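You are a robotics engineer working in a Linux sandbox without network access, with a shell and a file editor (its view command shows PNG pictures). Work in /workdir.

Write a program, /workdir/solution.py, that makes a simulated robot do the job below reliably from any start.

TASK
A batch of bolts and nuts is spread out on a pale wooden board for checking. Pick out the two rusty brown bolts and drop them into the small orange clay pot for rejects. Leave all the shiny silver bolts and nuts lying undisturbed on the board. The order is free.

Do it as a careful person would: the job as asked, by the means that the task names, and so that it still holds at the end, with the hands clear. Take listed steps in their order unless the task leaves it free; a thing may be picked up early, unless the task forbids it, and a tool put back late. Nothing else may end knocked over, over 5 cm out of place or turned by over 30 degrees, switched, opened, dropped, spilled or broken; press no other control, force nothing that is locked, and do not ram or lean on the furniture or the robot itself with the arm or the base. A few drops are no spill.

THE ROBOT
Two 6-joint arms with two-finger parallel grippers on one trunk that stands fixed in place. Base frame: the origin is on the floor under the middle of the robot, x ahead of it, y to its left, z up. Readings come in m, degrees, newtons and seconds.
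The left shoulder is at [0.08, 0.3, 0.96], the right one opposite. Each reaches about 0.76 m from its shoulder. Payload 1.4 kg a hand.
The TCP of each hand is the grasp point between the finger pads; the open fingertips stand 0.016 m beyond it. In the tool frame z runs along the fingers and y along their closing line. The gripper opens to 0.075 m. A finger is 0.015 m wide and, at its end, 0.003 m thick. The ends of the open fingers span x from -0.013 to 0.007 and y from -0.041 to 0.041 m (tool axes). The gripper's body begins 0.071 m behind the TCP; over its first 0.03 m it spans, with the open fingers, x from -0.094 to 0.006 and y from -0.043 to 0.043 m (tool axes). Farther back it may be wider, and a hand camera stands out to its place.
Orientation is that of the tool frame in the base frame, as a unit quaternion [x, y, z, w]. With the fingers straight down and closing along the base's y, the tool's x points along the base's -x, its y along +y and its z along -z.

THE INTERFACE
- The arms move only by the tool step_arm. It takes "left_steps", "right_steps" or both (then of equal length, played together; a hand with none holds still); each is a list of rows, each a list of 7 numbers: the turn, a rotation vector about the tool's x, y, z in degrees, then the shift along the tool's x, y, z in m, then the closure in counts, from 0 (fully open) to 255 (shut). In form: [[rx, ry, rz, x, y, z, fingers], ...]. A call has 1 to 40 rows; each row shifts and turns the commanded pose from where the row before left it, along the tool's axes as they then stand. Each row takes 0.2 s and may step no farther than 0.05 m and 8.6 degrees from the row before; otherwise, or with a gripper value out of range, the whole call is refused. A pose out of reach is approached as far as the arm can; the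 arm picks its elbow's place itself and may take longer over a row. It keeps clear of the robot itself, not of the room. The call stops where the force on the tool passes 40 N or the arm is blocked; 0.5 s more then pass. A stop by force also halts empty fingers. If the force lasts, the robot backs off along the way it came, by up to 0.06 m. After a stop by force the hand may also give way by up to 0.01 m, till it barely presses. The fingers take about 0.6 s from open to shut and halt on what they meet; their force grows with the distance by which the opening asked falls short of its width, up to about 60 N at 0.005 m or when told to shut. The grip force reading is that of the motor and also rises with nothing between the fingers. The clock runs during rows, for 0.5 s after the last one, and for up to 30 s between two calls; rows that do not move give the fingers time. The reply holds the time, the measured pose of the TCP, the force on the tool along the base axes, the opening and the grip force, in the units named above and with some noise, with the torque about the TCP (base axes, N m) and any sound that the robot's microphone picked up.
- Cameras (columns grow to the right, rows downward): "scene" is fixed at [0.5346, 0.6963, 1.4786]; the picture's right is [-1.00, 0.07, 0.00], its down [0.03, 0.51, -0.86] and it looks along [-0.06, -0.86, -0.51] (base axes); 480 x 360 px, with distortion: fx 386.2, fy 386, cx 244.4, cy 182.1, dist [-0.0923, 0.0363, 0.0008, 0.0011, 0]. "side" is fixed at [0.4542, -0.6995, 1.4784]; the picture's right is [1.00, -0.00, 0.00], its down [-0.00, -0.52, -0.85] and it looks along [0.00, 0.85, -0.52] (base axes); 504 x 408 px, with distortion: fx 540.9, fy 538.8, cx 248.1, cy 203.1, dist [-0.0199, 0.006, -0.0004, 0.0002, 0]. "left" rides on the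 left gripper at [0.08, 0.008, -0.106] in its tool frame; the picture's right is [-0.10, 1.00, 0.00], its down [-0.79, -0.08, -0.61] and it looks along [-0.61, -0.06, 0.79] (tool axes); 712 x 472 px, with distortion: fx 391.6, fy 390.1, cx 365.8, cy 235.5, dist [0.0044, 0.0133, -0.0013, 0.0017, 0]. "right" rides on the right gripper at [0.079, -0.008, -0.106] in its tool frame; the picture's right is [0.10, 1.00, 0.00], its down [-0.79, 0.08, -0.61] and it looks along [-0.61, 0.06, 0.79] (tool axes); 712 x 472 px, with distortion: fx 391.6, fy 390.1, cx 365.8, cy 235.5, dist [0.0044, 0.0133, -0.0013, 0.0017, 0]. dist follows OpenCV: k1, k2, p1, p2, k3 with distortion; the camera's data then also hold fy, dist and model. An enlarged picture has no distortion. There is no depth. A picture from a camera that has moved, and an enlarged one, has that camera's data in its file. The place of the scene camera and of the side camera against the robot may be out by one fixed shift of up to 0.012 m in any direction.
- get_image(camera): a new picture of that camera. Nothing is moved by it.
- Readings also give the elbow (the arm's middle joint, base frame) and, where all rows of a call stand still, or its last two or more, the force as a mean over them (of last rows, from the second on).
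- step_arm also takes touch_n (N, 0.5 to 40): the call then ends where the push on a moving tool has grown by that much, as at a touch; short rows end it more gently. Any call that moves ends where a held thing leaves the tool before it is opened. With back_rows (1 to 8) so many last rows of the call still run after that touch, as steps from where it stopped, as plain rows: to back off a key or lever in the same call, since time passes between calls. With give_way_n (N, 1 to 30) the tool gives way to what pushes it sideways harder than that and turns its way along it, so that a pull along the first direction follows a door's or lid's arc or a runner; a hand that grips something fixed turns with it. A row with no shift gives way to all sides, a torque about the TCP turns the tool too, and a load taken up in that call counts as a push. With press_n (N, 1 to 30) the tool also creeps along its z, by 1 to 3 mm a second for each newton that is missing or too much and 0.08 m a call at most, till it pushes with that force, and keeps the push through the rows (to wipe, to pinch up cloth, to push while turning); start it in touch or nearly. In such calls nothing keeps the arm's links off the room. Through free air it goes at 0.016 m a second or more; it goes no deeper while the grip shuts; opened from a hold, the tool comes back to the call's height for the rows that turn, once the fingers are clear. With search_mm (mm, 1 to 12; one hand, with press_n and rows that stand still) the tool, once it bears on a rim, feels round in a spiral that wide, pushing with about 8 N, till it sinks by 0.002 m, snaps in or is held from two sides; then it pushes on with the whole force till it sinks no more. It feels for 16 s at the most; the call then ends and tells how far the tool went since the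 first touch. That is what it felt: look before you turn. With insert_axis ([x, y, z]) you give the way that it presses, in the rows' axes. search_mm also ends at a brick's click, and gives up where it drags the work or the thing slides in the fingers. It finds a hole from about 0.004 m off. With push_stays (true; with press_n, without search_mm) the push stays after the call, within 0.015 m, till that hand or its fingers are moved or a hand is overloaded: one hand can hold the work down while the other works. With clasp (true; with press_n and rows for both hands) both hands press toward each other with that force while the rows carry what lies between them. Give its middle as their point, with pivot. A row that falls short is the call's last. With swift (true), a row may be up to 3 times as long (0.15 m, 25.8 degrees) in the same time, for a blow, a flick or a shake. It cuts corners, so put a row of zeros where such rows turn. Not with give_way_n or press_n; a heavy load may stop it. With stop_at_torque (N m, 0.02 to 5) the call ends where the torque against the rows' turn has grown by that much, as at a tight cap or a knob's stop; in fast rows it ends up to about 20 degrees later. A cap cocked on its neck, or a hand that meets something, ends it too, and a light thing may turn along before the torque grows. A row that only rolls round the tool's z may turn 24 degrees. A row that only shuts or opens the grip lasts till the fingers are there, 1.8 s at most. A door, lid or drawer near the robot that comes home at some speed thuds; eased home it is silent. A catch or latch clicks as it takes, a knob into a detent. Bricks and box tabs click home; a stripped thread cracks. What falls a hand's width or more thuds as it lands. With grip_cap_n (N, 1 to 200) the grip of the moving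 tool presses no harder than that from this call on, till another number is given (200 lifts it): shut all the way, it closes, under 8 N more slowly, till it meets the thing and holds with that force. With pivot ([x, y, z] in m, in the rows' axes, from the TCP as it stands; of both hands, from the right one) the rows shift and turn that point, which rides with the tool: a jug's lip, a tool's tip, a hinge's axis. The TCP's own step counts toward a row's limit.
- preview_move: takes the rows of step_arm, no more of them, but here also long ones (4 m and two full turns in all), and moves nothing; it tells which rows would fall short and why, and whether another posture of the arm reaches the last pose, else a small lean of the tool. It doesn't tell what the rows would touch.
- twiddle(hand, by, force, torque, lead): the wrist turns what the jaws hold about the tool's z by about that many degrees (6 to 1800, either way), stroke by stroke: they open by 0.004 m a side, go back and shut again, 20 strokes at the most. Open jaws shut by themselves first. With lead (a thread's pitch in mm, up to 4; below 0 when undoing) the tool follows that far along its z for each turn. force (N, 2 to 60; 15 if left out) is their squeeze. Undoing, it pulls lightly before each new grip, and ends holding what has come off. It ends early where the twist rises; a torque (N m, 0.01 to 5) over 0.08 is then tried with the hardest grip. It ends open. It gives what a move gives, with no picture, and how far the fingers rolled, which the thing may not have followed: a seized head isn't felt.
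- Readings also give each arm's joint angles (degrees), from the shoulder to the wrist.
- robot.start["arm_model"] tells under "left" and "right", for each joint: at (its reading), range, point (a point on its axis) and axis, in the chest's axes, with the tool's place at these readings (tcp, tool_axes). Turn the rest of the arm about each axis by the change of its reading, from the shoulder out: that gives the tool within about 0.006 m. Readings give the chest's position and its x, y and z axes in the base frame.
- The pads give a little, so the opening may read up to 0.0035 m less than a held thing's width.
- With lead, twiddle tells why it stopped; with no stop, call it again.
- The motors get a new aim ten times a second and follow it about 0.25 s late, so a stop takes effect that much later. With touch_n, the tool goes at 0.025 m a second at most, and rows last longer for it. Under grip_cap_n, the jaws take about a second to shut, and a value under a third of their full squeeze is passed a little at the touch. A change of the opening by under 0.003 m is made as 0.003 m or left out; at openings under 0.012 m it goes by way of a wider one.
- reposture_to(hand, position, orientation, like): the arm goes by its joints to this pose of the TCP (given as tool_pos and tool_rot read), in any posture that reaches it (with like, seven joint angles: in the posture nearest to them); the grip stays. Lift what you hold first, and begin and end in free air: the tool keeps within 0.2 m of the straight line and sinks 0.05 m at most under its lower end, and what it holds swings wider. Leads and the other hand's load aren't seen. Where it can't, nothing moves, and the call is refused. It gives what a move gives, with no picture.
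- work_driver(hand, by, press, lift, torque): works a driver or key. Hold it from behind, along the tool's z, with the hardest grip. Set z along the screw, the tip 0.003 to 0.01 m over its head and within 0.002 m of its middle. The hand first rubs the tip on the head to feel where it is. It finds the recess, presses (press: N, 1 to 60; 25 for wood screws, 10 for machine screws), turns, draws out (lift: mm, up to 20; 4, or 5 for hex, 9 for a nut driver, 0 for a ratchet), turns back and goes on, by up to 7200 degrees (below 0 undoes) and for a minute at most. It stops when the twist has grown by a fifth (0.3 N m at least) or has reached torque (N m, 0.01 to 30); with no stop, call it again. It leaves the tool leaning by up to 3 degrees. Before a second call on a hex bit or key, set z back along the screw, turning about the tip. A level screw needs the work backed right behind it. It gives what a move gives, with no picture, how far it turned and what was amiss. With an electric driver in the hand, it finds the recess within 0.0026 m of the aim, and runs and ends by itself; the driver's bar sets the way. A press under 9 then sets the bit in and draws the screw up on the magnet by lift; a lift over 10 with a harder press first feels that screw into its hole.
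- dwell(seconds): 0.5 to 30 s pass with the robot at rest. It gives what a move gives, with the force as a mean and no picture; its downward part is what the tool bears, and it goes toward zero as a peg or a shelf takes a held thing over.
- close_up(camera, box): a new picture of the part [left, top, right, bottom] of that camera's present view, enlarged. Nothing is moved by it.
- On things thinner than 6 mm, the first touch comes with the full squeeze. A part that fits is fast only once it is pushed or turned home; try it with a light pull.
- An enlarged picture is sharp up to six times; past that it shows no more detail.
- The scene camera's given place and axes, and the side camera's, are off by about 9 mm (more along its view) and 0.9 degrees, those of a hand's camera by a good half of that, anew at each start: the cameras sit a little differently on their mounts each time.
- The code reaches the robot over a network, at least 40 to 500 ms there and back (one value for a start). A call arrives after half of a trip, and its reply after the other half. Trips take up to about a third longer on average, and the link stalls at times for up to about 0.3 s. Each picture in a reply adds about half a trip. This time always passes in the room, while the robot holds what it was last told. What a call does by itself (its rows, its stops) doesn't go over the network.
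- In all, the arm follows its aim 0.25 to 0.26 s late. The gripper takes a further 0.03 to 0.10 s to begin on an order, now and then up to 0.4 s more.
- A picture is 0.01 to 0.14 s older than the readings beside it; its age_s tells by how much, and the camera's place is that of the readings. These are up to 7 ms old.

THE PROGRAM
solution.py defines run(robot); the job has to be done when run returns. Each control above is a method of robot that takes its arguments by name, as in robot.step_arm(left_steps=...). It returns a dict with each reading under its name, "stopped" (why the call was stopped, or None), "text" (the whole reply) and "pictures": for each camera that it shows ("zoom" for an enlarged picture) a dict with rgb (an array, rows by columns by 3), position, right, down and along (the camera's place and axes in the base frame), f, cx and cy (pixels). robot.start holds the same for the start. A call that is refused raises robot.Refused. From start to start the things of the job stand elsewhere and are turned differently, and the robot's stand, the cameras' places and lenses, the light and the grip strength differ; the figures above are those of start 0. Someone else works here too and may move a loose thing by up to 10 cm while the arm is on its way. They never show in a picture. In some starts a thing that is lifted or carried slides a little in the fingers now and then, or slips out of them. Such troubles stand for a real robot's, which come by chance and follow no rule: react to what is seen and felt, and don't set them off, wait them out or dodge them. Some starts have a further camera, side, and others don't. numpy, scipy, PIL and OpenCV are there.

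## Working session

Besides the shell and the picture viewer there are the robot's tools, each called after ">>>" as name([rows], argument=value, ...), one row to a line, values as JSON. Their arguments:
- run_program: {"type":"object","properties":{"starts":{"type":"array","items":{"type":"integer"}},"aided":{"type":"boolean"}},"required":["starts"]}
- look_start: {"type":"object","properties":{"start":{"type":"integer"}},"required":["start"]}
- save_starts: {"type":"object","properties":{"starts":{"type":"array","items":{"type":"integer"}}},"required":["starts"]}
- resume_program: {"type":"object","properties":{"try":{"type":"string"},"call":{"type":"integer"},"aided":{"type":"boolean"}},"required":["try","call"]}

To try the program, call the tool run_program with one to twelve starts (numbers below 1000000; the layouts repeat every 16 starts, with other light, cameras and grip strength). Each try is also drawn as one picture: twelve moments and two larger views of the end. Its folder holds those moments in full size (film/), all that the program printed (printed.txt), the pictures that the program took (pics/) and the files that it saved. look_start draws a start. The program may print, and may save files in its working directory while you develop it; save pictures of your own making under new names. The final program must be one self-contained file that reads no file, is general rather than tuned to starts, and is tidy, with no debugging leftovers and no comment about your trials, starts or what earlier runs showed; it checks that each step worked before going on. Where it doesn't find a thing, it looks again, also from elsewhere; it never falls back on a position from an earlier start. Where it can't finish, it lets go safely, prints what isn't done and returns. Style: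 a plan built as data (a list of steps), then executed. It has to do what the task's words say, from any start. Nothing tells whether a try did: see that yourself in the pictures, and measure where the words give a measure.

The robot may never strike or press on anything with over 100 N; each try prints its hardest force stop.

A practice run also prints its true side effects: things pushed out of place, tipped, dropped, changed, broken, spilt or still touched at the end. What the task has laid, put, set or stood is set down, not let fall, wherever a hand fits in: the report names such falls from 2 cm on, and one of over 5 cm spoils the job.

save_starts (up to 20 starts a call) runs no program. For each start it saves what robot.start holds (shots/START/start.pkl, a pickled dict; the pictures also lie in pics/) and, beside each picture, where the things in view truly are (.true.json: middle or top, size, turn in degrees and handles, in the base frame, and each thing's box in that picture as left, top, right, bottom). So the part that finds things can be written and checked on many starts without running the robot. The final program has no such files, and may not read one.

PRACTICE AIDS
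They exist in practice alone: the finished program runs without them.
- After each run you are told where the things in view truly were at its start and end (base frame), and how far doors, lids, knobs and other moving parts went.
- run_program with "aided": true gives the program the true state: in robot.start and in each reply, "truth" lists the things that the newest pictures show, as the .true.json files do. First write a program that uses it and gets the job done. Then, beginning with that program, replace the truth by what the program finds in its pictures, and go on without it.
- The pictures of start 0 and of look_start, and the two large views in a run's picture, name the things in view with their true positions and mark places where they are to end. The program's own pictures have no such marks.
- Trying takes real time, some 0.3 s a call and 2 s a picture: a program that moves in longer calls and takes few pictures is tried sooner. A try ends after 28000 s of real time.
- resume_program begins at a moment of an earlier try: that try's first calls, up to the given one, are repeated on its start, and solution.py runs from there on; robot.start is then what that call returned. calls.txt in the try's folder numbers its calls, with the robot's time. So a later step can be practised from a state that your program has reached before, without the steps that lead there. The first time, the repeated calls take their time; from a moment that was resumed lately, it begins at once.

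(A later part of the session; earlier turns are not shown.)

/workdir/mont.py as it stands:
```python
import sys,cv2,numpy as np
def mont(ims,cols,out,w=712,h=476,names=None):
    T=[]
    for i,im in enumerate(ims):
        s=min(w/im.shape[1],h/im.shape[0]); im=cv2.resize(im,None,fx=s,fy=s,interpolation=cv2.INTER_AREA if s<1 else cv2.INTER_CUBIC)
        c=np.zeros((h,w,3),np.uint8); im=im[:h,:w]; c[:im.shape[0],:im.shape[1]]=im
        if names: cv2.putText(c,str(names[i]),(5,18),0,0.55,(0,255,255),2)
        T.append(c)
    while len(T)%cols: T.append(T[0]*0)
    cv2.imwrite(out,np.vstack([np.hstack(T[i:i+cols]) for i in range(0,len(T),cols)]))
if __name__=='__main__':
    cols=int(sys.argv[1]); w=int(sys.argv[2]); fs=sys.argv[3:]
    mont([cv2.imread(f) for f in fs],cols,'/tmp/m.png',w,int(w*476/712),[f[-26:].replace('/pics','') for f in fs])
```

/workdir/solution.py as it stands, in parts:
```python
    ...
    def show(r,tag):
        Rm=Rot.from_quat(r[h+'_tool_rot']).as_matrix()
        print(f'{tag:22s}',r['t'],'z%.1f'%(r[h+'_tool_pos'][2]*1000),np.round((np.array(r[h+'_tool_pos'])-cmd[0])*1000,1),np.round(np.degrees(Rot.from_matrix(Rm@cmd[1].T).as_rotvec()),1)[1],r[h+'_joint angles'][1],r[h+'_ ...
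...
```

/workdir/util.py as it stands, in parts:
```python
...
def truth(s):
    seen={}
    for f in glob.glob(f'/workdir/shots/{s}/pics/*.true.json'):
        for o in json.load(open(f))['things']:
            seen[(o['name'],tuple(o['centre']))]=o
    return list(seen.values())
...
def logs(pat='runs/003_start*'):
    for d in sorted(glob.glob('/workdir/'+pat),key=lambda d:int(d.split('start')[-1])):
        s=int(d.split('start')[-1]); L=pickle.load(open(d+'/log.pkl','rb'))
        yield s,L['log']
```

View /tmp/m.png

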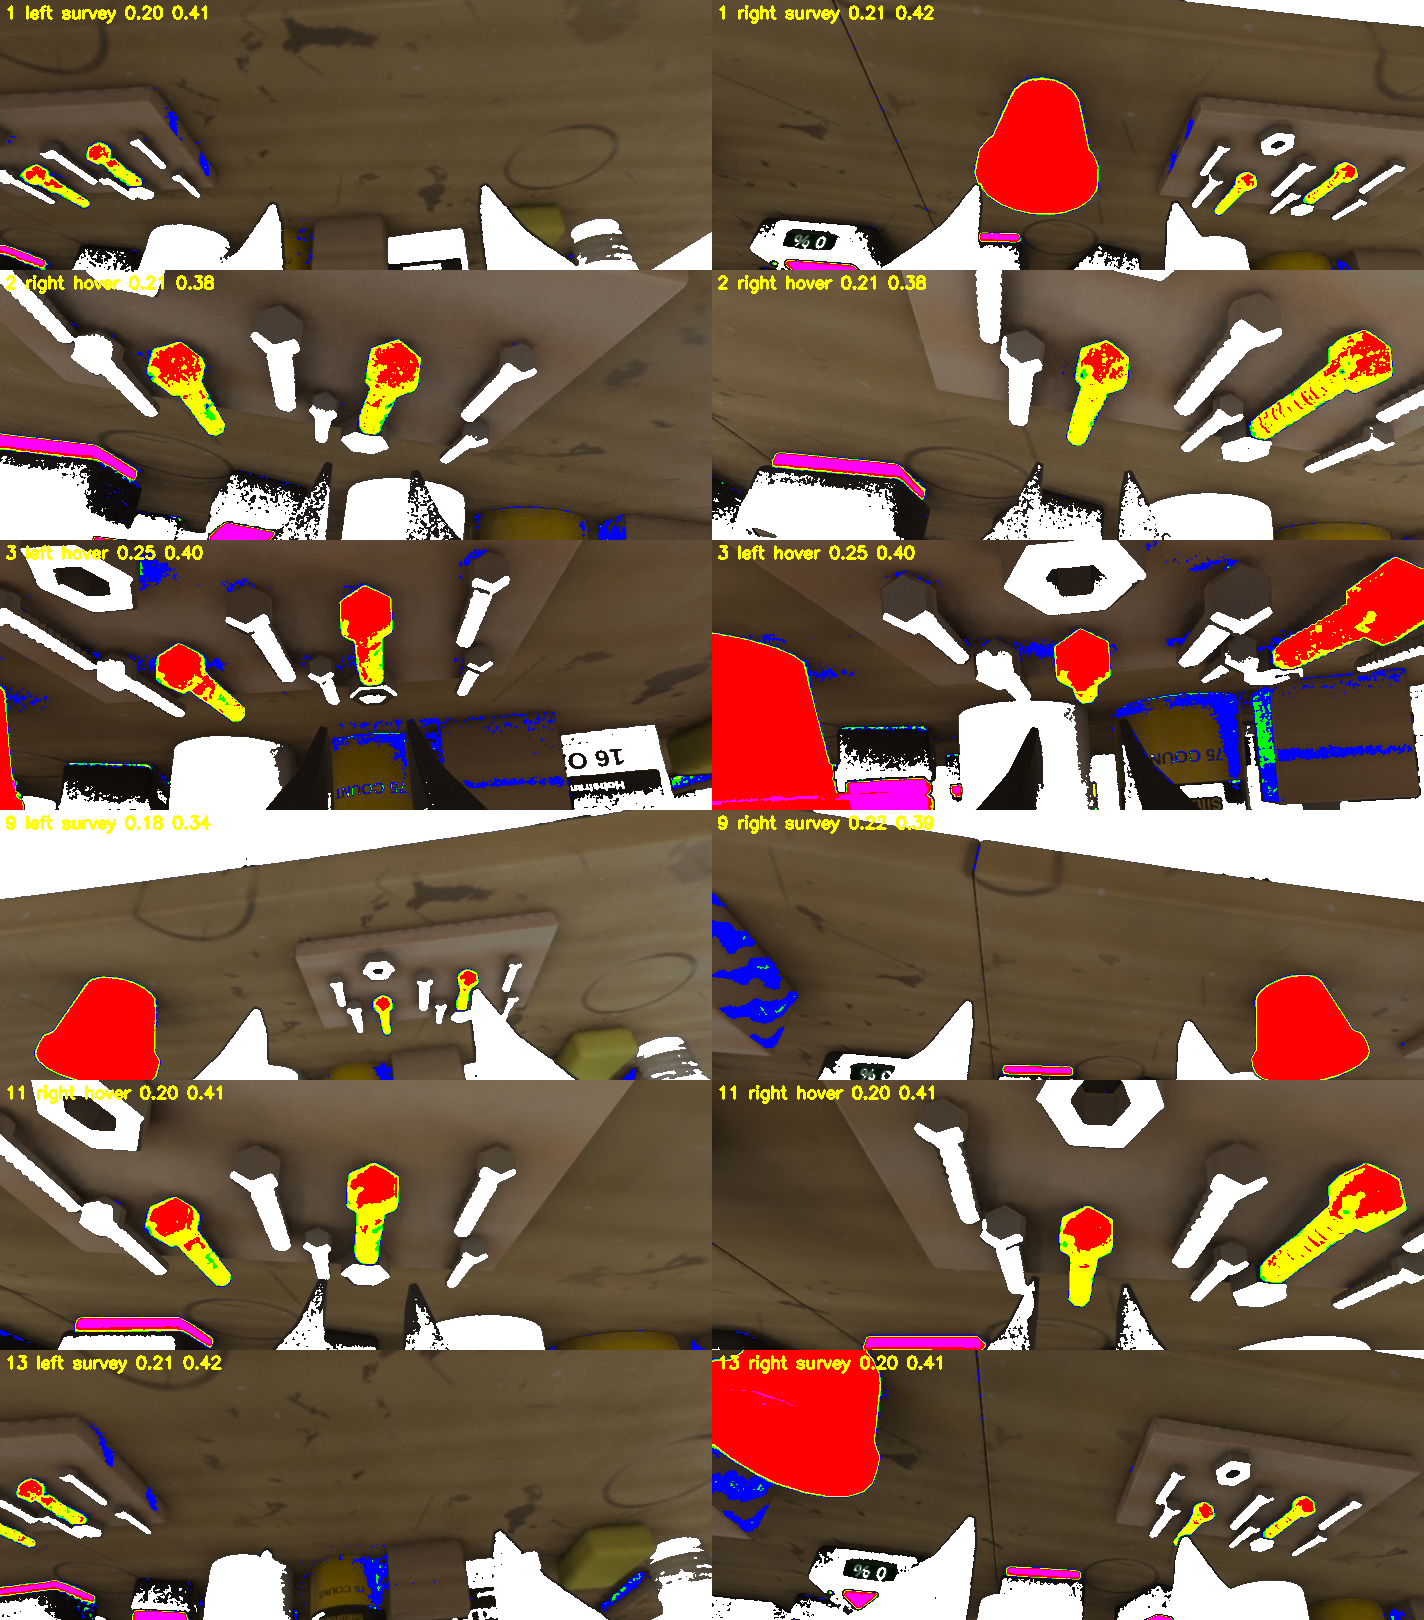

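```bash
cd /workdir && cat > main.py <<'E'
"""Pick the rusty bolts off the board and drop them into the clay pot.

The hand cameras find bolts and pot by colour and place them by fitting their silhouettes.
Each round builds a list of steps from what is seen and felt; a step that fails its check
ends the round, and the next one starts from a fresh look. Units: metres and degrees.
"""
import itertools
from collections import namedtuple

import cv2
import numpy as np
from scipy.ndimage import map_coordinates
from scipy.optimize import least_squares
from scipy.spatial.transform import Rotation

# The job
BOLT_COUNT = 2
MAX_ROUNDS = 20
WORK_HEIGHT = 0.88          # rough height of a workbench; the pictures refine it

# The things
HEAD_RADIUS, HEAD_THICKNESS, SHANK_RADIUS = 0.0103, 0.0053, 0.0055
HEAD_RISE = 0.0099          # middle of a lying bolt's head above its support
POT_HEIGHT = 0.0805

# The hand; all poses are those of the fingertips' corner on the camera's side
TIP = np.array([0.006, 0.0, 0.016])
CAMERA = np.array([0.08, 0.0, -0.106]) - TIP
FULL_OPENING = 0.075
UP = np.array([0.0, 0.0, 1.0])

# Redness, log(R/G), above that of the bench
RUST_RED, CLAY_RED, PLASTIC_RED = 0.15, 0.25, 0.62

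# Viewpoints as (azimuth toward the other arm, radius from the shoulder, height, tilt)
CLEAR_OF_BENCH = (0, 0.34, 0.96, 10)
PARKED = (-30, 0.38, 1.08, 28)
CALIBRATION_VIEWS = [(0, 0.36, 1.02, 20), (12, 0.36, 1.04, 22), (-12, 0.36, 1.02, 20),
                     (22, 0.36, 1.02, 20), (-25, 0.36, 1.02, 20)]
SURVEY_VIEWS = [(12, 0.38, 1.08, 28), (28, 0.40, 1.08, 28), (-14, 0.38, 1.08, 28), (10, 0.32, 1.04, 20)]

Pose = namedtuple("Pose", "tip turn")
Grasp = namedtuple("Grasp", "pose heading tilt opening cost")
Step = namedtuple("Step", "action arguments", defaults=[()])


class Setback(Exception):
    """A step did not pass its check."""


# ---------------------------------------------------------------- geometry

def direction(heading):
    """Level unit vector(s) with that heading."""
    angle = np.radians(heading)
    return np.stack([np.cos(angle), np.sin(angle), np.zeros_like(angle)], axis=-1)


def azimuth(vector):
    return np.degrees(np.arctan2(vector[1], vector[0]))


def wrapped(angle):
    return (angle + 180) % 360 - 180


def tool_turn(heading, tilt, lean=0.0):
    """Fingers tilted from straight down toward the heading, and leant sideways."""
    angles = np.stack(np.broadcast_arrays(heading, lean, 180 - np.asarray(tilt)), axis=-1)
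    return Rotation.from_euler("ZXY", angles, degrees=True)


class Arm:
    """Kinematics of one arm, for many poses at once."""

    ELBOW = 2
    SEED = np.radians([0, 45, 70, 25, 90, 0])

    def __init__(self, model, chest, chest_axes):
        joints = [i for i, axis in enumerate(model["axis"]) if any(axis)]
        axes = np.array(model["axis"])[joints] @ chest_axes
        self.axes = axes / np.linalg.norm(axes, axis=1, keepdims=True)
        self.points = np.array(model["point"])[joints] @ chest_axes + chest
        self.home = np.radians(model["at"])[joints]
        self.ranges = np.array(model["range"], float)[joints]
        self.tool = Rotation.from_matrix((np.array(model["tool_axes"]) @ chest_axes).T)
        self.tip = np.array(model["tcp"]) @ chest_axes + chest + self.tool.apply(TIP)
        self.base = self.points[0] * [1, 1, 0]

    def forward(self, angles):
        """The poses at these joint angles, with each joint's point and axis."""
        turn, shift = Rotation.identity(len(angles)), np.zeros((len(angles), 3))
        points, axes = [], []
        for point, axis, change in zip(self.points, self.axes, (angles - self.home).T):
            points.append(turn.apply(point) + shift)
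            axes.append(turn.apply(axis))
            turn = turn * Rotation.from_rotvec(np.outer(change, axis))
            shift = points[-1] - turn.apply(point)
        return Pose(turn.apply(self.tip) + shift, turn * self.tool), np.stack(points, 1), np.stack(axes, 1)

    def solve(self, poses, margin, least_elbow):
        """Joint angles for the poses, and whether each is reached within the margins."""
        low, high = self.ranges[:, 0] + margin, self.ranges[:, 1] - margin
        low[self.ELBOW] = least_elbow
        angles = np.tile(self.SEED, (len(poses.turn), 1))
        for _ in range(24):
            now, points, axes = self.forward(angles)
            error = np.hstack([poses.tip - now.tip, 0.2 * (poses.turn * now.turn.inv()).as_rotvec()])
            effect = np.concatenate([np.cross(axes, now.tip[:, None] - points), 0.2 * axes], axis=2)
            normal = effect @ effect.transpose(0, 2, 1) + 1e-5 * np.eye(6)
            step = np.linalg.solve(normal, effect @ error[..., None])[..., 0]
            step /= np.maximum(1, np.abs(step).max(axis=1, keepdims=True) / 0.3)
            angles = np.clip(angles + step, np.radians(low), np.radians(high))
        return angles, np.linalg.norm(error, axis=1) < 3e-4

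    def reaches(self, poses):
        """Whether each pose is reached with room left for corrections."""
        return self.solve(poses, margin=6, least_elbow=41)[1]

    def path(self, start, goal, pace):
        """Eased poses from start to goal: straight where the joints allow, else by the joints."""
        swing = (start.turn.inv() * goal.turn).as_rotvec()
        count = max(np.linalg.norm(goal.tip - start.tip) / pace, np.degrees(np.linalg.norm(swing)) / 4.5)
        share = (1 - np.cos(np.linspace(0, np.pi, int(min(count, 36)) + 2)))[:, None] / 2
        poses = Pose(start.tip + share * (goal.tip - start.tip), start.turn * Rotation.from_rotvec(share * swing))
        angles, reached = self.solve(poses, margin=0.5, least_elbow=26)
        if not reached[-1]:
            raise Setback("the pose is out of reach")
        if reached.all() or not reached[0]:
            return poses
        return self.forward(angles[0] + share * (angles[-1] - angles[0]))[0]


# ---------------------------------------------------------------- seeing

class View:
    """One picture with its camera; shift corrects the camera's place, in its own axes."""

    def __init__(self, picture, shift, bench_colour=None):
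        self.axes = np.array([picture["right"], picture["down"], picture["along"]], float)
        self.origin = np.array(picture["position"]) + shift @ self.axes
        self.focal = np.array([picture["f"], picture.get("fy", picture["f"])])
        self.centre = np.array([picture["cx"], picture["cy"]])
        self.dist = np.array(picture.get("dist", np.zeros(5)), float)
        self.rgb = cv2.GaussianBlur(np.float32(picture["rgb"]), (0, 0), 0.7) + 4
        red, yellow = np.log(self.rgb[..., 0] / self.rgb[..., 1]), np.log(self.rgb[..., 1] / self.rgb[..., 2])
        if bench_colour is None:
            wood = (yellow > 0.2) & (red > 0.08) & (red < 0.4)
            bench_colour = np.median(red[wood]), np.median(yellow[wood])
        self.bench_colour = bench_colour
        self.red, self.yellow = red - bench_colour[0], yellow - bench_colour[1]

    def project(self, points):
        local = (points - self.origin) @ self.axes.T
        depth = np.maximum(local[..., 2], 0.01)
        x, y = local[..., 0] / depth, local[..., 1] / depth
        k1, k2, p1, p2, k3 = self.dist
        r2 = np.minimum(x * x + y * y, 2.0)
        radial = 1 + r2 * (k1 + r2 * (k2 + r2 * k3))
        return np.stack([x * radial + 2 * p1 * x * y + p2 * (r2 + 2 * x * x),
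                         y * radial + 2 * p2 * x * y + p1 * (r2 + 2 * y * y)], axis=-1) * self.focal + self.centre

    def ray(self, pixel):
        flat = cv2.undistortPoints(((pixel - self.centre) / self.focal).reshape(1, 1, 2), np.eye(3), self.dist)
        return np.append(flat, 1.0) @ self.axes

    def silhouette(self, parts, grow=0):
        """Mask of the convex parts as the camera would see them."""
        mask = np.zeros(self.red.shape, np.uint8)
        for part in parts:
            cv2.fillConvexPoly(mask, cv2.convexHull(np.int32(self.project(part).round())), 1)
        return grown(mask, grow)

    def outlines(self, level, least_area, hidden=False):
        """Sub-pixel outlines of the patches redder than level, without their hidden stretches."""
        hidden = grown(self.red > PLASTIC_RED, 3) | hidden
        count, labels, stats, _ = cv2.connectedComponentsWithStats(np.uint8((self.red > level) & ~hidden))
        unsure = np.pad(grown(hidden, 2)[2:-2, 2:-2], 2, constant_values=True)
        for label in range(1, count):
            left, top, width, height, area = stats[label]
            if area < least_area:
                continue
            left, top = max(left - 7, 0), max(top - 7, 0)
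            window = np.s_[top:top + height + 14, left:left + width + 14]
            patch, red = labels[window] == label, self.red[window]
            around = min(np.percentile(red[grown(patch, 6) & ~grown(patch, 3)], 70), 0.08)
            edge = around + 0.4 * (np.percentile(red[patch], 60) - around)
            fine = cv2.resize(np.where(grown(patch, 2), red - edge, -0.1), None, fx=4, fy=4)
            contours = cv2.findContours(np.uint8(fine > 0), cv2.RETR_EXTERNAL, cv2.CHAIN_APPROX_NONE)[0]
            points = (max(contours, key=len)[:, 0] + 0.5) / 4 - 0.5 + [left, top]
            points = points[~unsure[np.int32(points[:, 1]), np.int32(points[:, 0])]]
            if len(points) > 100:
                yield points[np.linspace(0, len(points) - 1, 100).astype(int)]


def grown(mask, radius):
    return cv2.dilate(np.uint8(mask), np.ones((2 * radius + 1, 2 * radius + 1), np.uint8)) > 0


def ring(radius, height, corners):
    angles = np.arange(corners) * 2 * np.pi / corners
    return np.stack([radius * np.cos(angles), radius * np.sin(angles), np.full(corners, height)], axis=1)


class Bolt(namedtuple("Bolt", "x y z yaw droop roll length")):
    """A lying hex bolt, placed by the middle of its head's top; yaw points along the shank."""

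    HEAD = np.vstack([ring(HEAD_RADIUS, 0, 6), ring(HEAD_RADIUS, HEAD_THICKNESS, 6)])
    SHANK = ring(SHANK_RADIUS, 0, 12)

    @property
    def place(self):
        return np.array(self[:3])

    @property
    def middle(self):
        """The point of the support under the bolt's middle."""
        return self.place + direction(self.yaw) * self.length / 2 - HEAD_RISE * UP

    def parts(self):
        turn = Rotation.from_euler("ZYZ", [self.yaw, 90 + self.droop, self.roll], degrees=True).as_matrix()
        shank = np.vstack([self.SHANK + HEAD_THICKNESS * UP, self.SHANK + self.length * UP])
        return [part @ turn.T + self.place for part in (self.HEAD, shank)]


class Pot(namedtuple("Pot", "x y z lean_x lean_y")):
    """A flower pot, placed by the middle of its mouth."""

    BODY = np.vstack([ring(0.0305, -POT_HEIGHT, 32), ring(0.0423, -0.0145, 32)])
    LIP = np.vstack([ring(0.0468, -0.0125, 32), ring(0.0468, 0, 32)])

    @property
    def place(self):
        return np.array(self[:3])

    def parts(self):
        turn = Rotation.from_rotvec([self.lean_x, self.lean_y, 0], degrees=True).as_matrix()
        return [part @ turn.T + self.place for part in (self.BODY, self.LIP)]


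def gaps(view, outline, thing):
    """Signed distance in pixels of each outline point from the thing's silhouette."""
    distances = []
    for part in thing.parts():
        pixels = view.project(part)
        hull = pixels[cv2.convexHull(np.float32(pixels), returnPoints=False)[:, 0]]
        normals = (np.roll(hull, -1, axis=0) - hull)[:, ::-1] * [1, -1]
        normals /= np.linalg.norm(normals, axis=1, keepdims=True) + 1e-12
        distances.append((outline @ normals.T - (hull * normals).sum(axis=1)).max(axis=1))
    return np.min(distances, axis=0)


def fitted(view, outline, start, prior, spread, softness):
    """The (cost, thing) that best explains the outline, given prior values and their spreads."""
    def thing_at(deviation):
        return type(start)(*(np.array(prior) + deviation * spread))

    def misfit(deviation):
        gap = gaps(view, outline, thing_at(deviation))
        return np.append(np.sign(gap) * softness * np.sqrt(np.log1p((gap / softness) ** 2)), deviation)

    result = least_squares(misfit, (np.array(start) - prior) / spread, ftol=1e-3, max_nfev=25)
    return result.cost, thing_at(result.x)


def onto_outline(view, outline, thing):
    """The thing shifted so that it appears where the outline is, and as large."""
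    points = np.vstack(thing.parts())
    line = view.ray((outline.min(axis=0) + outline.max(axis=0)) / 2)
    body = points - (points.min(axis=0) + points.max(axis=0)) / 2
    size = np.linalg.norm(np.ptp(view.project(body + view.origin + 0.25 * line), axis=0))
    depth = 0.25 * size / np.linalg.norm(np.ptp(outline, axis=0))
    place = thing.place + body[0] - points[0] + view.origin + depth * line
    return thing._replace(x=place[0], y=place[1], z=place[2])


def explains(view, outline, thing, level, hidden=False):
    """Whether the thing's silhouette follows the outline and is mostly of its colour."""
    inside = view.silhouette(thing.parts()) & ~np.asarray(hidden)
    on_edge = np.abs(gaps(view, outline, thing)) < 1.0 + np.ptp(outline, axis=0).max() / 100
    return on_edge.mean() > 0.55 and inside.any() and (view.red[inside] > level).mean() > 0.6


def find_pot(view, expected=None, hidden=False):
    """The pot, or None."""
    found = []
    for outline in view.outlines(CLAY_RED, 1200, hidden):
        plain = Pot(0, 0, WORK_HEIGHT + POT_HEIGHT, 0, 0)
        for start in [onto_outline(view, outline, plain)] + ([expected] if expected else []):
            prior, spread = plain._replace(x=start.x, y=start.y), [0.1, 0.1, 0.02, 3, 3]
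            for softness in (5.0, 0.7):
                cost, start = fitted(view, outline, start, prior, spread, softness)
            if abs(start.z - plain.z) < 0.06 and explains(view, outline, start, CLAY_RED, hidden):
                found.append((cost, start))
    return min(found)[1] if found else None


def find_bolts(view, pot):
    """All rusty bolts that lie at about the bench's height, outside the pot."""
    hidden = view.silhouette(pot.parts(), 3) if pot else False
    plain = Bolt(0, 0, WORK_HEIGHT + 0.02, 0, 5, 0, 0.06)
    spread = [0.1, 0.1, 0.02, 90, 3, 60, 0.005]
    bolts = []
    for outline in view.outlines(RUST_RED, 70, hidden):
        starts = [onto_outline(view, outline, plain._replace(yaw=yaw)) for yaw in range(0, 360, 30)]
        starts.sort(key=lambda start: np.abs(gaps(view, outline, start)).mean())
        fits = [fitted(view, outline, start, start._replace(z=plain.z), spread, 3.0) for start in starts[:5]]
        rough = min(fits)[1]
        prior = plain._replace(x=rough.x, y=rough.y, yaw=rough.yaw)
        bolt = min(fitted(view, outline, rough._replace(roll=roll), prior, spread, 0.6) for roll in (0, 30))[1]
        if (abs(bolt.z - plain.z) < 0.06 and abs(bolt.length - plain.length) < 0.02
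                and explains(view, outline, bolt, RUST_RED, hidden)):
            bolts.append(bolt)
    return bolts


def follow_bolt(view, bolt, pot):
    """A known bolt as placed by this closer view, or None if it isn't there."""
    hidden = view.silhouette(pot.parts()) & (view.red > CLAY_RED) & ~view.silhouette(bolt.parts(), 12)
    spread = [0.02, 0.02, 0.02, 5, 3, 30, 0.003]
    outlines = list(view.outlines(RUST_RED, 300, hidden))
    if not outlines:
        return None
    outline = min(outlines, key=lambda points: np.abs(gaps(view, points, bolt)).mean())
    fits = []
    for start in (bolt, onto_outline(view, outline, bolt)):
        rough = fitted(view, outline, start, bolt, spread, 5.0)[1]
        fits += [fitted(view, outline, rough._replace(roll=rough.roll + roll), bolt, spread, 0.6) for roll in (0, 30)]
    seen = min(fits)[1]
    if np.linalg.norm(seen.place - bolt.place) < 0.025 and explains(view, outline, seen, RUST_RED, hidden):
        return seen
    return None


def find_fingertip(view, pose, opening, side):
    """The pixel of one fingertip's inner corner, and how clearly the finger's edges show."""
    corners = np.array([[-0.0025, 0.0084, -0.02], [0, 0.0024, 0], [0, 0, 0], [-0.016, 0, 0.0026]])
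    pixels = view.project(pose.turn.apply((corners + [0, opening / 2, 0]) * [1, side, 1]) + pose.tip)
    slope_down, slope_right = np.gradient(np.sqrt(view.rgb[..., 0]))
    edges = []
    for begin, end in zip(pixels, pixels[1:]):
        length = np.linalg.norm(end - begin)
        outward = (end - begin)[::-1] * [1, -1] / length
        outward *= np.sign(outward @ (begin - pixels.mean(axis=0)))
        contrast = np.clip(slope_right * outward[0] + slope_down * outward[1], -1, 2)
        edges.append((contrast, np.linspace(begin, end, int(length))))
    best = np.zeros(2)
    for span, step in ((45, 1.0), (4, 0.25)):
        offsets = best + step * np.mgrid[-span:span + 1, -span:span + 1].reshape(2, -1).T
        scores = np.vstack([map_coordinates(contrast, (points + offsets[:, None]).T[::-1], order=1)
                            for contrast, points in edges]).mean(axis=0)
        best = offsets[scores.argmax()]
    return pixels[2] + best, scores.max()


def camera_shift(view, pose, opening):
    """Where the camera sits against its given place, from the open fingertips; None if unclear."""
    tips = [find_fingertip(view, pose, opening, side) for side in (1, -1)]
    rays = np.array([view.ray(pixel) for pixel, _ in tips])
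    span = pose.turn.apply([0, opening, 0])
    depths = np.linalg.lstsq((rays * [[1], [-1]]).T, span, rcond=None)[0]
    ends = rays * depths[:, None]
    shift = view.axes @ (pose.tip - ends.mean(axis=0) - view.origin)
    clear = min(score for _, score in tips) > 0.8 and np.linalg.norm(ends[0] - ends[1] - span) < 0.0015
    return shift if clear and np.linalg.norm(shift) < 0.03 else None


# ---------------------------------------------------------------- moving

class Hand:
    """One arm with its gripper and camera. aim is the commanded pose, pose the measured one."""

    def __init__(self, robot, name):
        start = robot.start
        self.robot, self.name = robot, name
        self.arm = Arm(start["arm_model"][name], np.array(start["chest position"]), np.array(start["chest axes"]))
        self.opening = FULL_OPENING
        self.shift, self.bench_colour = np.zeros(3), None
        self.read(start)
        self.aim = self.pose

    def read(self, reply):
        turn = Rotation.from_quat(reply[self.name + "_tool_rot"])
        self.pose = Pose(np.array(reply[self.name + "_tool_pos"]) + turn.apply(TIP), turn)
        self.width = reply[self.name + "_grip_width"]

    @property
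    def holding(self):
        return self.opening == 0 and self.width > 0.005

    def look(self):
        picture = self.robot.get_image(camera=self.name)["pictures"][self.name]
        return View(picture, self.shift, self.bench_colour)

    def play(self, motions):
        closure = round(255 * (1 - self.opening / FULL_OPENING))
        rows = [[*map(float, motion), closure] for motion in motions]
        try:
            reply = self.robot.step_arm(**{self.name + "_steps": rows})
        except self.robot.Refused as refusal:
            raise Setback(f"a move was refused: {refusal}") from refusal
        self.read(reply)
        if reply["stopped"] or any("out of reach" in key for key in reply):
            self.aim = self.pose
            raise Setback(f"the {self.name} arm stopped: {reply['stopped'] or 'out of reach'}")

    def move(self, goal, pace=0.025):
        tips, turns = self.arm.path(self.aim, goal, pace)
        backward = turns[:-1].inv()
        shifts = backward.apply(np.diff(tips - turns.apply(TIP), axis=0))
        self.play([*np.hstack([(backward * turns[1:]).as_rotvec(degrees=True), shifts]), np.zeros(6)])
        self.aim = goal

    def shift_by(self, offset, pace=0.01):
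        self.move(Pose(self.aim.tip + offset, self.aim.turn), pace)

    def set_fingers(self, opening):
        self.opening = opening
        self.play(np.zeros((4, 6)))

    def settle(self, tip, heading, tolerance):
        """Correct the command till the tip is within the (ahead, sideways, up) tolerance."""
        frame = np.array([direction(heading), direction(heading + 90), UP])
        for _ in range(5):
            error = frame @ (tip - self.pose.tip)
            if (np.abs(error) <= tolerance).all():
                return
            self.shift_by(np.where(np.abs(error) > tolerance, error, 0) @ frame)
        if (np.abs(frame @ (tip - self.pose.tip)) > 2 * np.array(tolerance)).any():
            raise Setback("the hand does not settle")

    def lower_to(self, tip):
        """Come down on a support in gentle pushes; gives the height that is left."""
        for _ in range(6):
            gap = tip - self.pose.tip
            if gap[2] > -0.0015 or self.aim.tip[2] < self.pose.tip[2] - 0.025:
                break
            self.shift_by((gap if gap[2] < -0.008 else gap * UP) - 0.001 * UP, pace=0.006)
        return self.pose.tip[2] - tip[2]

    def go_to_viewpoint(self, inward, radius, height, tilt):
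        heading = -np.sign(self.arm.base[1]) * inward
        self.move(Pose(self.arm.base + radius * direction(heading) + height * UP, tool_turn(heading, tilt)))

    def heading_to(self, place):
        return azimuth(place - self.arm.base)

    def steepest_pose(self, tip, heading, least_tilt, camera_floor=0.0):
        """The reachable pose with the least tilt, raised to keep the camera above its floor; or None."""
        turns = tool_turn(heading, np.arange(least_tilt, 91.0, 2))
        tips = tip + np.outer(np.maximum(0, camera_floor - tip[2] - turns.apply(CAMERA)[:, 2]), UP)
        reached = np.flatnonzero(self.arm.reaches(Pose(tips, turns)))
        return Pose(tips[reached[0]], turns[reached[0]]) if len(reached) else None


# ---------------------------------------------------------------- choosing poses

def hover_offset(heading, back, up):
    return up * UP - back * direction(heading)


def grasp_tips(bolt, heading, tilt, lean, opening):
    """Where the fingertips stand to take the shank just clear of the head."""
    head_first = np.abs(wrapped(heading - bolt.yaw)) < 90
    along = np.where(head_first, np.maximum(0.0135 + 0.0155 * np.tan(np.radians(tilt)), 0.022), 0.034)
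    rise = np.abs(np.sin(np.radians(lean))) * (opening / 2 + 0.0025)
    aside = -np.tan(np.radians(lean)) * (rise - 0.0075)
    return (bolt.place + np.multiply.outer(along, direction(bolt.yaw)) + np.multiply.outer(rise - HEAD_RISE, UP)
            + np.asarray(aside)[..., None] * direction(heading + 90))


def choose_grasp(hand, bolt):
    """The cheapest reachable grasp of the bolt, or None."""
    options = itertools.product((0, 180), (0, -10, 10, -20, 20, -32, 32), range(0, 57, 4), (0, -12, 12, -22, 22))
    end, skew, tilt, lean = np.array(list(options), float).T
    heading = wrapped(bolt.yaw + end + skew)
    opening = 0.025 + 0.00025 * np.abs(skew)
    tips, turns = grasp_tips(bolt, heading, tilt, lean, opening), tool_turn(heading, tilt, lean)
    cost = (np.abs(skew) / 7 + np.abs(lean) / 5 + np.maximum(tilt - 44, 0) / 3.5 + np.abs(tilt - 30) / 40)
    usable = np.flatnonzero(np.abs(wrapped(heading - hand.heading_to(bolt.place))) < 100)
    for back, up in ((0, 0), (0.005, 0.022), (0.025, 0.05)):
        if len(usable):
            raised = tips[usable] + hover_offset(heading[usable], back, up)
            usable = usable[hand.arm.reaches(Pose(raised, turns[usable]))]
    if not len(usable):
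        return None
    best = usable[cost[usable].argmin()]
    return Grasp(Pose(tips[best], turns[best]), heading[best], tilt[best], opening[best], cost[best])


def release_pose(hand, pot, grasp_tilt):
    """Over the pot's mouth, tilted up so that the bolt goes in end first; or None."""
    heading = hand.heading_to(pot.place)
    tip = pot.place + 0.008 * direction(heading) + 0.022 * UP
    return hand.steepest_pose(tip, heading, min(grasp_tilt + 30, 74), camera_floor=pot.z - 0.012)


# ---------------------------------------------------------------- the job

class Job:
    """What is known of the work, the steps that do it, and the plans made of them."""

    def __init__(self, robot):
        self.hands = [Hand(robot, "left"), Hand(robot, "right")]
        self.hand = self.bolt = self.pot = self.grasp = None
        self.dropped = 0

    # Plans

    def plan_setup(self):
        return [Step(self.calibrate, (hand,)) for hand in self.hands]

    def plan_round(self):
        """The next steps, or none when no rusty bolt is left to take."""
        if self.hand and self.hand.holding:
            return self.plan_delivery()
        if not self.survey():
            return []
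        idle = next(hand for hand in self.hands if hand is not self.hand)
        return [Step(idle.go_to_viewpoint, PARKED),
                Step(self.inspect_bolt),
                Step(self.hover, (0.025, 0.05, (0.006, 0.003, 0.012))),
                Step(self.hover, (0.005, 0.022, (0.003, 0.0015, 0.009))),
                Step(self.straddle),
                Step(self.grip),
                Step(self.lift)]

    def plan_delivery(self):
        return [Step(self.approach_pot, (0.11, 0.06)),
                Step(self.approach_pot, (0.045, 0.05)),
                Step(self.hold_over_pot),
                Step(self.release)]

    # Steps

    def calibrate(self, hand):
        """Raise the hand; learn its camera's true place and the bench's colour in it."""
        hand.go_to_viewpoint(*CLEAR_OF_BENCH)
        shifts, colours = [], []
        for viewpoint in CALIBRATION_VIEWS:
            hand.go_to_viewpoint(*viewpoint)
            view = hand.look()
            colours.append(view.bench_colour)
            shift = camera_shift(view, hand.pose, hand.width)
            if shift is None:
                continue
            agreeing = [other for other in shifts if np.linalg.norm(other - shift) < 0.002]
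            if agreeing:
                hand.shift, hand.bench_colour = np.mean(agreeing + [shift], axis=0), np.median(colours, axis=0)
                return
            shifts.append(shift)
        raise Setback(f"the {hand.name} camera does not show the fingertips")

    def survey(self):
        """Look over the bench and choose a bolt and a hand; False if there is none to take."""
        pots, sightings = {}, []
        for viewpoint in SURVEY_VIEWS:
            for hand in self.hands:
                hand.opening = FULL_OPENING
                hand.go_to_viewpoint(*viewpoint)
                view = hand.look()
                pot = find_pot(view)
                sightings += [(hand, bolt) for bolt in find_bolts(view, pot)]
                if pot:
                    pots.setdefault(hand, pot)
            if pots and self.choose(sightings, pots):
                return True
            if self.dropped >= BOLT_COUNT and not sightings:
                break
        return False

    def choose(self, sightings, pots):
        options = []
        for hand, (witness, bolt) in itertools.product(self.hands, sightings):
            pot = pots.get(hand) or next(iter(pots.values()))
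            grasp = choose_grasp(hand, bolt)
            if grasp:
                cost = grasp.cost + 0.5 * (witness is not hand) + 8 * (release_pose(hand, pot, 0) is None)
                options.append((cost, hand, bolt, pot, grasp))
        if options:
            _, self.hand, self.bolt, self.pot, self.grasp = min(options, key=lambda option: option[0])
        return bool(options)

    def inspect_bolt(self):
        """Look at the bolt from nearby and choose the grasp."""
        hand, heading = self.hand, self.hand.heading_to(self.bolt.middle)
        pose = hand.steepest_pose(self.bolt.middle + hover_offset(heading, 0.08, 0.095), heading, 28)
        if pose is None:
            raise Setback("the bolt is out of reach")
        hand.move(pose)
        view = hand.look()
        pot = find_pot(view, self.pot)
        bolts = find_bolts(view, pot)
        if not bolts:
            raise Setback("no rusty bolt lies there")
        self.pot = pot or self.pot
        self.adopt(min(bolts, key=lambda bolt: np.linalg.norm(bolt.middle - self.bolt.middle)))

    def adopt(self, bolt):
        self.bolt, self.grasp = bolt, choose_grasp(self.hand, bolt)
        if self.grasp is None:
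            raise Setback("the bolt is out of reach")

    def hover(self, back, up, tolerance):
        """Stand the fingers above the grasp and line them up with the bolt by sight."""
        hand, grasp = self.hand, self.grasp
        offset = hover_offset(grasp.heading, back, up)
        hand.opening = grasp.opening
        hand.move(Pose(grasp.pose.tip + offset, grasp.pose.turn), pace=0.012)
        bolt = follow_bolt(hand.look(), self.bolt, self.pot)
        if bolt is None:
            raise Setback("the bolt is not where it was")
        if up > 0.03:
            self.adopt(bolt)
            return
        tip = grasp.pose.tip + bolt.middle - self.bolt.middle
        self.bolt, self.grasp = bolt, grasp._replace(pose=Pose(tip, grasp.pose.turn))
        hand.settle(tip + offset, grasp.heading, tolerance)

    def straddle(self):
        """Lower the open fingers on either side of the shank."""
        left = self.hand.lower_to(self.grasp.pose.tip + 0.0005 * UP)
        if left > 0.004:
            raise Setback("the fingers do not get down beside the bolt")

    def grip(self):
        hand = self.hand
        hand.set_fingers(0)
        if not hand.holding or hand.width > 0.023:
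            hand.set_fingers(self.grasp.opening)
            raise Setback("the fingers did not close on the bolt")

    def lift(self):
        hand, grasp = self.hand, self.grasp
        hand.move(Pose(grasp.pose.tip + hover_offset(grasp.heading, 0.02, 0.05), hand.aim.turn), pace=0.008)
        self.check_held()

    def check_held(self):
        if not self.hand.holding:
            raise Setback("the bolt slipped out")

    def look_at_pot(self):
        """The pot as the carrying hand sees it past its load, or None."""
        hand, view = self.hand, self.hand.look()
        grasp = self.grasp.pose
        load = [(hand.pose.turn * grasp.turn.inv()).apply(part - grasp.tip) + hand.pose.tip
                for part in self.bolt.parts()]
        return find_pot(view, self.pot, view.silhouette(load, 14))

    def approach_pot(self, short, up):
        """Carry the bolt to that far short of the pot, and see where the pot stands now."""
        hand = self.hand
        outward = hand.heading_to(self.pot.place)
        slant = np.clip(wrapped(azimuth(self.pot.place - hand.pose.tip) - outward), -80, 80)
        pose = hand.steepest_pose(self.pot.place + hover_offset(outward + slant, short, up),
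                                  outward + 2.5 * short * slant, 32, camera_floor=self.pot.z + 0.03)
        if pose is None:
            raise Setback("the pot is out of reach")
        hand.move(pose, pace=0.02)
        self.check_held()
        pot = self.look_at_pot()
        if pot is None:
            raise Setback("the pot is not in view")
        self.pot = pot

    def hold_over_pot(self):
        hand, pose = self.hand, release_pose(self.hand, self.pot, self.grasp.tilt)
        if pose is None:
            raise Setback("the pot is out of reach")
        hand.move(Pose(np.maximum(pose.tip, (self.pot.z + 0.048) * UP - [1, 1, 0]), pose.turn), pace=0.012)
        hand.settle(pose.tip, hand.heading_to(self.pot.place), (0.005, 0.005, 0.008))
        self.check_held()
        self.look_at_pot()

    def release(self):
        hand = self.hand
        hand.set_fingers(0.04)
        self.dropped += 1
        hand.shift_by(hover_offset(hand.heading_to(self.pot.place), 0.04, 0.06), pace=0.02)

    def recover(self):
        """Bring the working hand up, clear of the things on the bench."""
        hand = self.hand
        if hand and hand.pose.tip[2] < self.pot.z + 0.04:
            rise = self.pot.z + 0.05 - hand.pose.tip[2]
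            hand.shift_by(hover_offset(hand.heading_to(hand.pose.tip), 0.4 * rise, rise))


def execute(plan):
    for step in plan:
        step.action(*step.arguments)


def run(robot):
    job = Job(robot)
    execute(job.plan_setup())
    for _ in range(MAX_ROUNDS):
        try:
            plan = job.plan_round()
            if not plan:
                break
            execute(plan)
        except Setback as setback:
            print(f"Trying again: {setback}")
            job.recover()
    print(f"{job.dropped} dropped")
E
cat > dev_g.py <<'E'
# offline check of perception on the logged pictures
from util import *
import main as M, time
from main import *
for s,L in logs():
    T=truth(s); B=[np.array(o['centre'])-[o['size'][0]/2,0,-.0024] for o in T if o['name']=='scrap bolt']; P=np.array([o for o in T if o['name']=='clay pot'][0]['centre'])+[0,0,.04]
    cal={}; last=None
    for e in L:
        h=e['h']; R=Rotation.from_quat(e['read'][h+'_tool_rot']); pose=Pose(np.array(e['read'][h+'_tool_pos'])+R.apply(TIP),R); t=time.time()
        if e['tag']=='survey':
            v=View(e['pic'],np.zeros(3)); sh=camera_shift(v,pose,e['read'][h+'_grip_width']); cal[h]=(sh if sh is not None else np.zeros(3),v.bench_colour); print(s,h,'shift',None if sh is None else np.round(sh*1e3,1))
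        v=View(e['pic'],*cal[h]); pot=find_pot(v)
        def fb(b):
            d=min((b.place-x for x in B),key=np.linalg.norm); return f"{np.int32(np.round(d*1e3))} y{wrapped(b.yaw):.0f} d{b.droop:.0f} L{b.length*1e3:.0f}"
        if e['tag'] in('near','hover'):
            b=follow_bolt(v,last,Pot(*P,0,0)); out=[fb(b) if b else None]; last=b or last
        else:
            bs=find_bolts(v,pot); out=[fb(b) for b in bs]
            if e['tag']=='far': last=min(bs,key=lambda b:abs(b.y-pose.tip[1]))
        print('  ',h[0],e['tag'][:6].ljust(6),'pot',None if pot is None else np.int32(np.round((pot.place-P)*1e3)),*out,'%.1fs'%(time.time()-t))
E
python3 dev_g.py
```

```text
0 left shift [ 1.4 -4.3 -1.3]
   l survey pot None [  5 -13   1] y-5 d6 L57 [ -1 -13   6] y-3 d4 L63 1.4s
0 right shift [ 0.4 -0.6 12.6]
   r survey pot [ 5 -6 -6] [ 15  -1 -17] y-2 d5 L66 0.6s
   l far    pot None [ 7 -8 -3] y-3 d6 L57 [ 0 -8  4] y-2 d4 L62 1.1s
   l near   pot None [ 6 -1  0] y-3 d6 L57 0.3s
   l hover  pot None [6 0 1] y-3 d5 L56 0.2s
   l far    pot None [11 -8 -3] y-3 d6 L57 [  2 -10   4] y-3 d5 L62 0.7s
   l near   pot None [ 4 -1  3] y-3 d5 L64 0.2s
   l hover  pot None [5 1 2] y-3 d5 L65 0.2s
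   l potfar pot [ -3 -16   7] [-167 -435   -1] y92 d12 L74 1.7s
   l pot    pot [ -1 -10   9] [-142 -474  -38] y91 d6 L61 [-133 -452  -56] y97 d5 L60 [ -200 -1000   -34] y-79 d-2 L64 [ 237 -698   50] y-79 d6 L60 1.6s
   r potfar pot [ 4 -6 -6] [ 10  -5 -14] y-3 d5 L64 [ 16   3 -20] y1 d7 L58 0.8s
   r pot    pot [ 4 -3 -4] [-157 -178   -3] y78 d5 L60 [ 11   1 -15] y-1 d6 L67 [ 10   9 -19] y-4 d5 L60 0.9s
1 left shift [-4.8 -1.4 -1.1]
   l survey pot None [  1   6 -10] y-1 d5 L56 [ -3  10 -10] y-1 d6 L64 0.9s
1 right shift [  0.2   0.2 -15.1]
   r survey pot [8 0 5] [18  5  1] y1 d4 L59 [14  0  6] y-1 d3 L65 0.6s
   l far    pot [ 5 -3 -6] [8 1 0] y-1 d6 L56 [5 2 1] y-0 d5 L63 0.4s
   l near   pot None [7 1 4] y0 d5 L56 0.2s
   l hover  pot None [6 0 4] y0 d5 L55 0.1s
   r far    pot [6 5 2] [14  8  6] y1 d5 L58 [ 6  6 12] y-1 d4 L63 0.6s
   r near   pot None [5 5 7] y-1 d3 L64 0.1s
   r hover  pot None [6 5 6] y-1 d3 L64 0.1s
   l potfar pot [ 6 -3  3] [-141 -309  -24] y103 d6 L61 0.9s
   l pot    pot [ 4 -5  6] [ 409 -697    6] y-68 d8 L60 1.1s
   r potfar pot [ 8 -4  6] [25  5 -2] y1 d4 L58 [14 -5  7] y-1 d3 L64 0.7s
   r pot    pot [ 7 -2  4] [20  4 -1] y1 d4 L59 [15 -2  4] y-1 d3 L64 0.5s
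2 left shift [ 2.3 -0.5  0.4]
   l survey pot None [11 10  3] y-0 d3 L56 [ 63 -33 -25] y-3 d6 L59 0.7s
2 right shift [-1.  -1.1 -0.5]
   r survey pot [-9 -9 -5] [27 -4  0] y-4 d5 L57 [ 15 -10   3] y-5 d4 L63 0.5s
   r far    pot None [ 8 -1  2] y-4 d5 L57 [-4 -1  5] y-4 d4 L62 0.4s
   r near   pot None [7 2 3] y-4 d4 L55 0.2s
   r hover  pot None [6 5 2] y-4 d4 L54 0.2s
   r far    pot None [15  1  1] y-4 d6 L58 [ 2 -2  6] y-5 d5 L63 0.6s
   r near   pot None [4 1 4] y-4 d5 L64 0.2s
   r hover  pot None [4 3 2] y-4 d5 L64 0.1s
   r potfar pot [  1 -12  -2] [ 30 -12  -1] y-6 d4 L64 0.7s
   r pot    pot [ 3 -7 -2] 0.7s
3 left shift [-0.7  2.3  0.4]
   l survey pot [-9 -6 -9] [  2  -6 -10] y-2 d7 L56 [-12  -1  -2] y-1 d5 L60 0.9s
3 right shift [ 1.5 -5.7 -0.1]
   r survey pot [ 9 -8 -9] [ 24   2 -22] y-4 d4 L65 0.8s
   l far    pot [-8 -2 -7] [ 0 -1 -6] y-2 d7 L56 [-5  0 -3] y-1 d5 L61 1.1s
   l near   pot [-5  3 -5] [ 4  3 -3] y-2 d6 L54 0.2s
   l hover  pot [-4  5 -6] [ 5  4 -2] y-2 d5 L53 0.2s
   l far    pot [-3  1 -7] [ 6  2 -5] y-2 d6 L55 [ 1  1 -4] y-1 d6 L62 0.8s
   l near   pot [ 1  4 -5] [ 6  4 -2] y-1 d6 L63 0.2s
   l hover  pot [ 0  4 -3] [ 7  4 -1] y-1 d6 L63 0.1s
   l potfar pot [-1 -3 -5] [718 -30  -2] y180 d5 L61 [ 233 -618   15] y-77 d10 L59 1.0s
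   l pot    pot [ 2 -1 -2] 0.9s
   r potfar pot [ 5 -5 -5] [-138  -59  -16] y178 d7 L60 [ 17   3 -15] y-3 d4 L66 [ 18   6 -17] y1 d7 L58 0.7s
   r pot    pot [ 4 -1 -2] [ 17   8 -12] y-2 d5 L68 [ 18  11 -12] y3 d7 L59 [ 684 -241    2] y168 d9 L65 1.0s
5 left shift [ 2.7 -1.5  0.7]
   l survey pot None [ -1   0 -19] y-1 d7 L56 [-11   5 -14] y1 d6 L60 0.9s
5 right shift [-2.2 -3.4  3.1]
   r survey pot [11  3 19] [31 12 32] y-2 d1 L66 [226 157 -33] y-179 d1 L60 0.8s
   l far    pot None [  1   4 -12] y-1 d7 L55 [ -3   4 -12] y-0 d6 L61 0.9s
   l near   pot None [ 6  4 -9] y-1 d7 L55 0.1s
   l hover  pot None [ 9  4 -6] y-1 d7 L54 0.2s
   l far    pot None [-15   3   7] y-3 d3 L60 [ 4  5 -2] y-1 d5 L63 [452 -21  48] y-180 d0 L57 0.8s
   l near   pot None [ 8  7 -8] y-0 d7 L64 0.1s
   l hover  pot None [ 9  5 -6] y-0 d7 L64 0.1s
   l potfar pot [  3   3 -13] [-171 -401   -5] y80 d5 L61 1.4s
   l pot    pot [  6   3 -10] [-201 -526   41] y82 d5 L59 [ 235 -588   12] y-83 d7 L60 1.7s
   r potfar pot [12  3 18] [-164  -64   -5] y168 d15 L60 [30 11 31] y-2 d1 L66 [35 19 32] y3 d3 L60 0.6s
   r pot    pot [10  3 15] [28 11 29] y-2 d1 L67 [41 27 26] y4 d4 L60 0.5s
9 left shift [0.5 0.3 4.6]
   l survey pot [15  1 11] [14  2  2] y2 d5 L58 [12  1  8] y2 d3 L63 0.9s
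9 right shift [-0.5 -2.7  4.9]
   r survey pot [ 20 -13  -3] 0.5s
   l far    pot None [13  1  3] y1 d5 L58 [10  2  9] y1 d4 L65 0.7s
   l near   pot None [ 8 -1  6] y1 d5 L58 0.2s
   l hover  pot None [ 8 -1  5] y1 d4 L56 0.2s
   l far    pot [18 -3 11] [13 -1  5] y2 d4 L57 [10 -1 12] y1 d4 L65 0.6s
   l near   pot None [ 7 -1  8] y1 d4 L65 0.1s
   l hover  pot None [7 0 6] y1 d4 L66 0.2s
   l potfar pot [ 9 -7 11] 0.9s
   l pot    pot [ 7 -9 11] [-106 -578  -53] y102 d6 L60 1.1s
   r potfar pot [10 -6  3] [ 50  25 -11] y1 d6 L59 1.0s
   r pot    pot [ 6 -1  4] [37 17  0] y-3 d4 L69 [48 35 -4] y4 d6 L59 1.1s
11 left shift [-0.9 -1.4 -3.3]
   l survey pot None [-29  29  13] y1 d4 L60 0.7s
11 right shift [ 0.6 -2.8  4.4]
   r survey pot [9 5 1] [ 3  7 -7] y3 d6 L58 [-1  4  2] y3 d5 L62 0.4s
   r far    pot [15  4  2] [ 5  5 -1] y2 d6 L57 [5 7 4] y3 d5 L63 [ 513 -451    5] y78 d6 L63 0.6s
   r near   pot None [ 5 -1  1] y2 d5 L55 0.2s
   r hover  pot None [ 5 -1  1] y2 d4 L54 0.2s
   r far    pot [12  3  2] [ 3  3 -3] y3 d6 L58 [2 3 3] y3 d6 L64 [ 444 -463  -23] y-81 d4 L62 [ 362 -347   36] y12 d12 L60 1.0s
   r near   pot [10 -1  5] [ 3 -2  3] y2 d6 L66 0.1s
   r hover  pot None [ 4 -1  2] y3 d6 L67 0.2s
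   r potfar pot [5 5 0] [-136 -405   -9] y92 d4 L60 [ -1   8 -11] y3 d5 L57 [-1  5 -4] y3 d4 L63 0.7s
   r pot    pot [4 3 0] [-4  3 -8] y3 d5 L57 [-2  2 -4] y2 d4 L64 0.6s
13 left shift [-5.2 -0.7 11.3]
   l survey pot None [-13   6 -18] y1 d7 L54 [ 69 -12 -44] y-145 d9 L60 [319 160  40] y-19 d7 L59 0.9s
13 right shift [-0.2  5.8  0.5]
   r survey pot [-10  -5  -9] [17 -4 -9] y-4 d6 L56 [10 -8 -8] y-5 d5 L61 0.4s
   r far    pot None [ 3 -5 -4] y-4 d6 L55 [-6 -6 -2] y-3 d6 L58 [ 524 -545  -52] y53 d8 L60 0.6s
   r near   pot None [ 5 -1 -2] y-4 d6 L54 0.2s
   r hover  pot None [ 5  0 -1] y-4 d5 L53 0.2s
   r far    pot None [ 8 -4 -6] y-4 d7 L56 [-2 -7 -2] y-4 d6 L63 0.7s
   r near   pot None [ 3 -2 -1] y-4 d6 L64 0.1s
   r hover  pot None [ 3  1 -1] y-4 d6 L64 0.2s
   r potfar pot [ -2  -9 -10] [ 19 -12  -9] y-6 d5 L62 1.1s
   r pot    pot [ 0 -4 -8] [ 44   3 -19] y-2 d6 L60 1.0s
```

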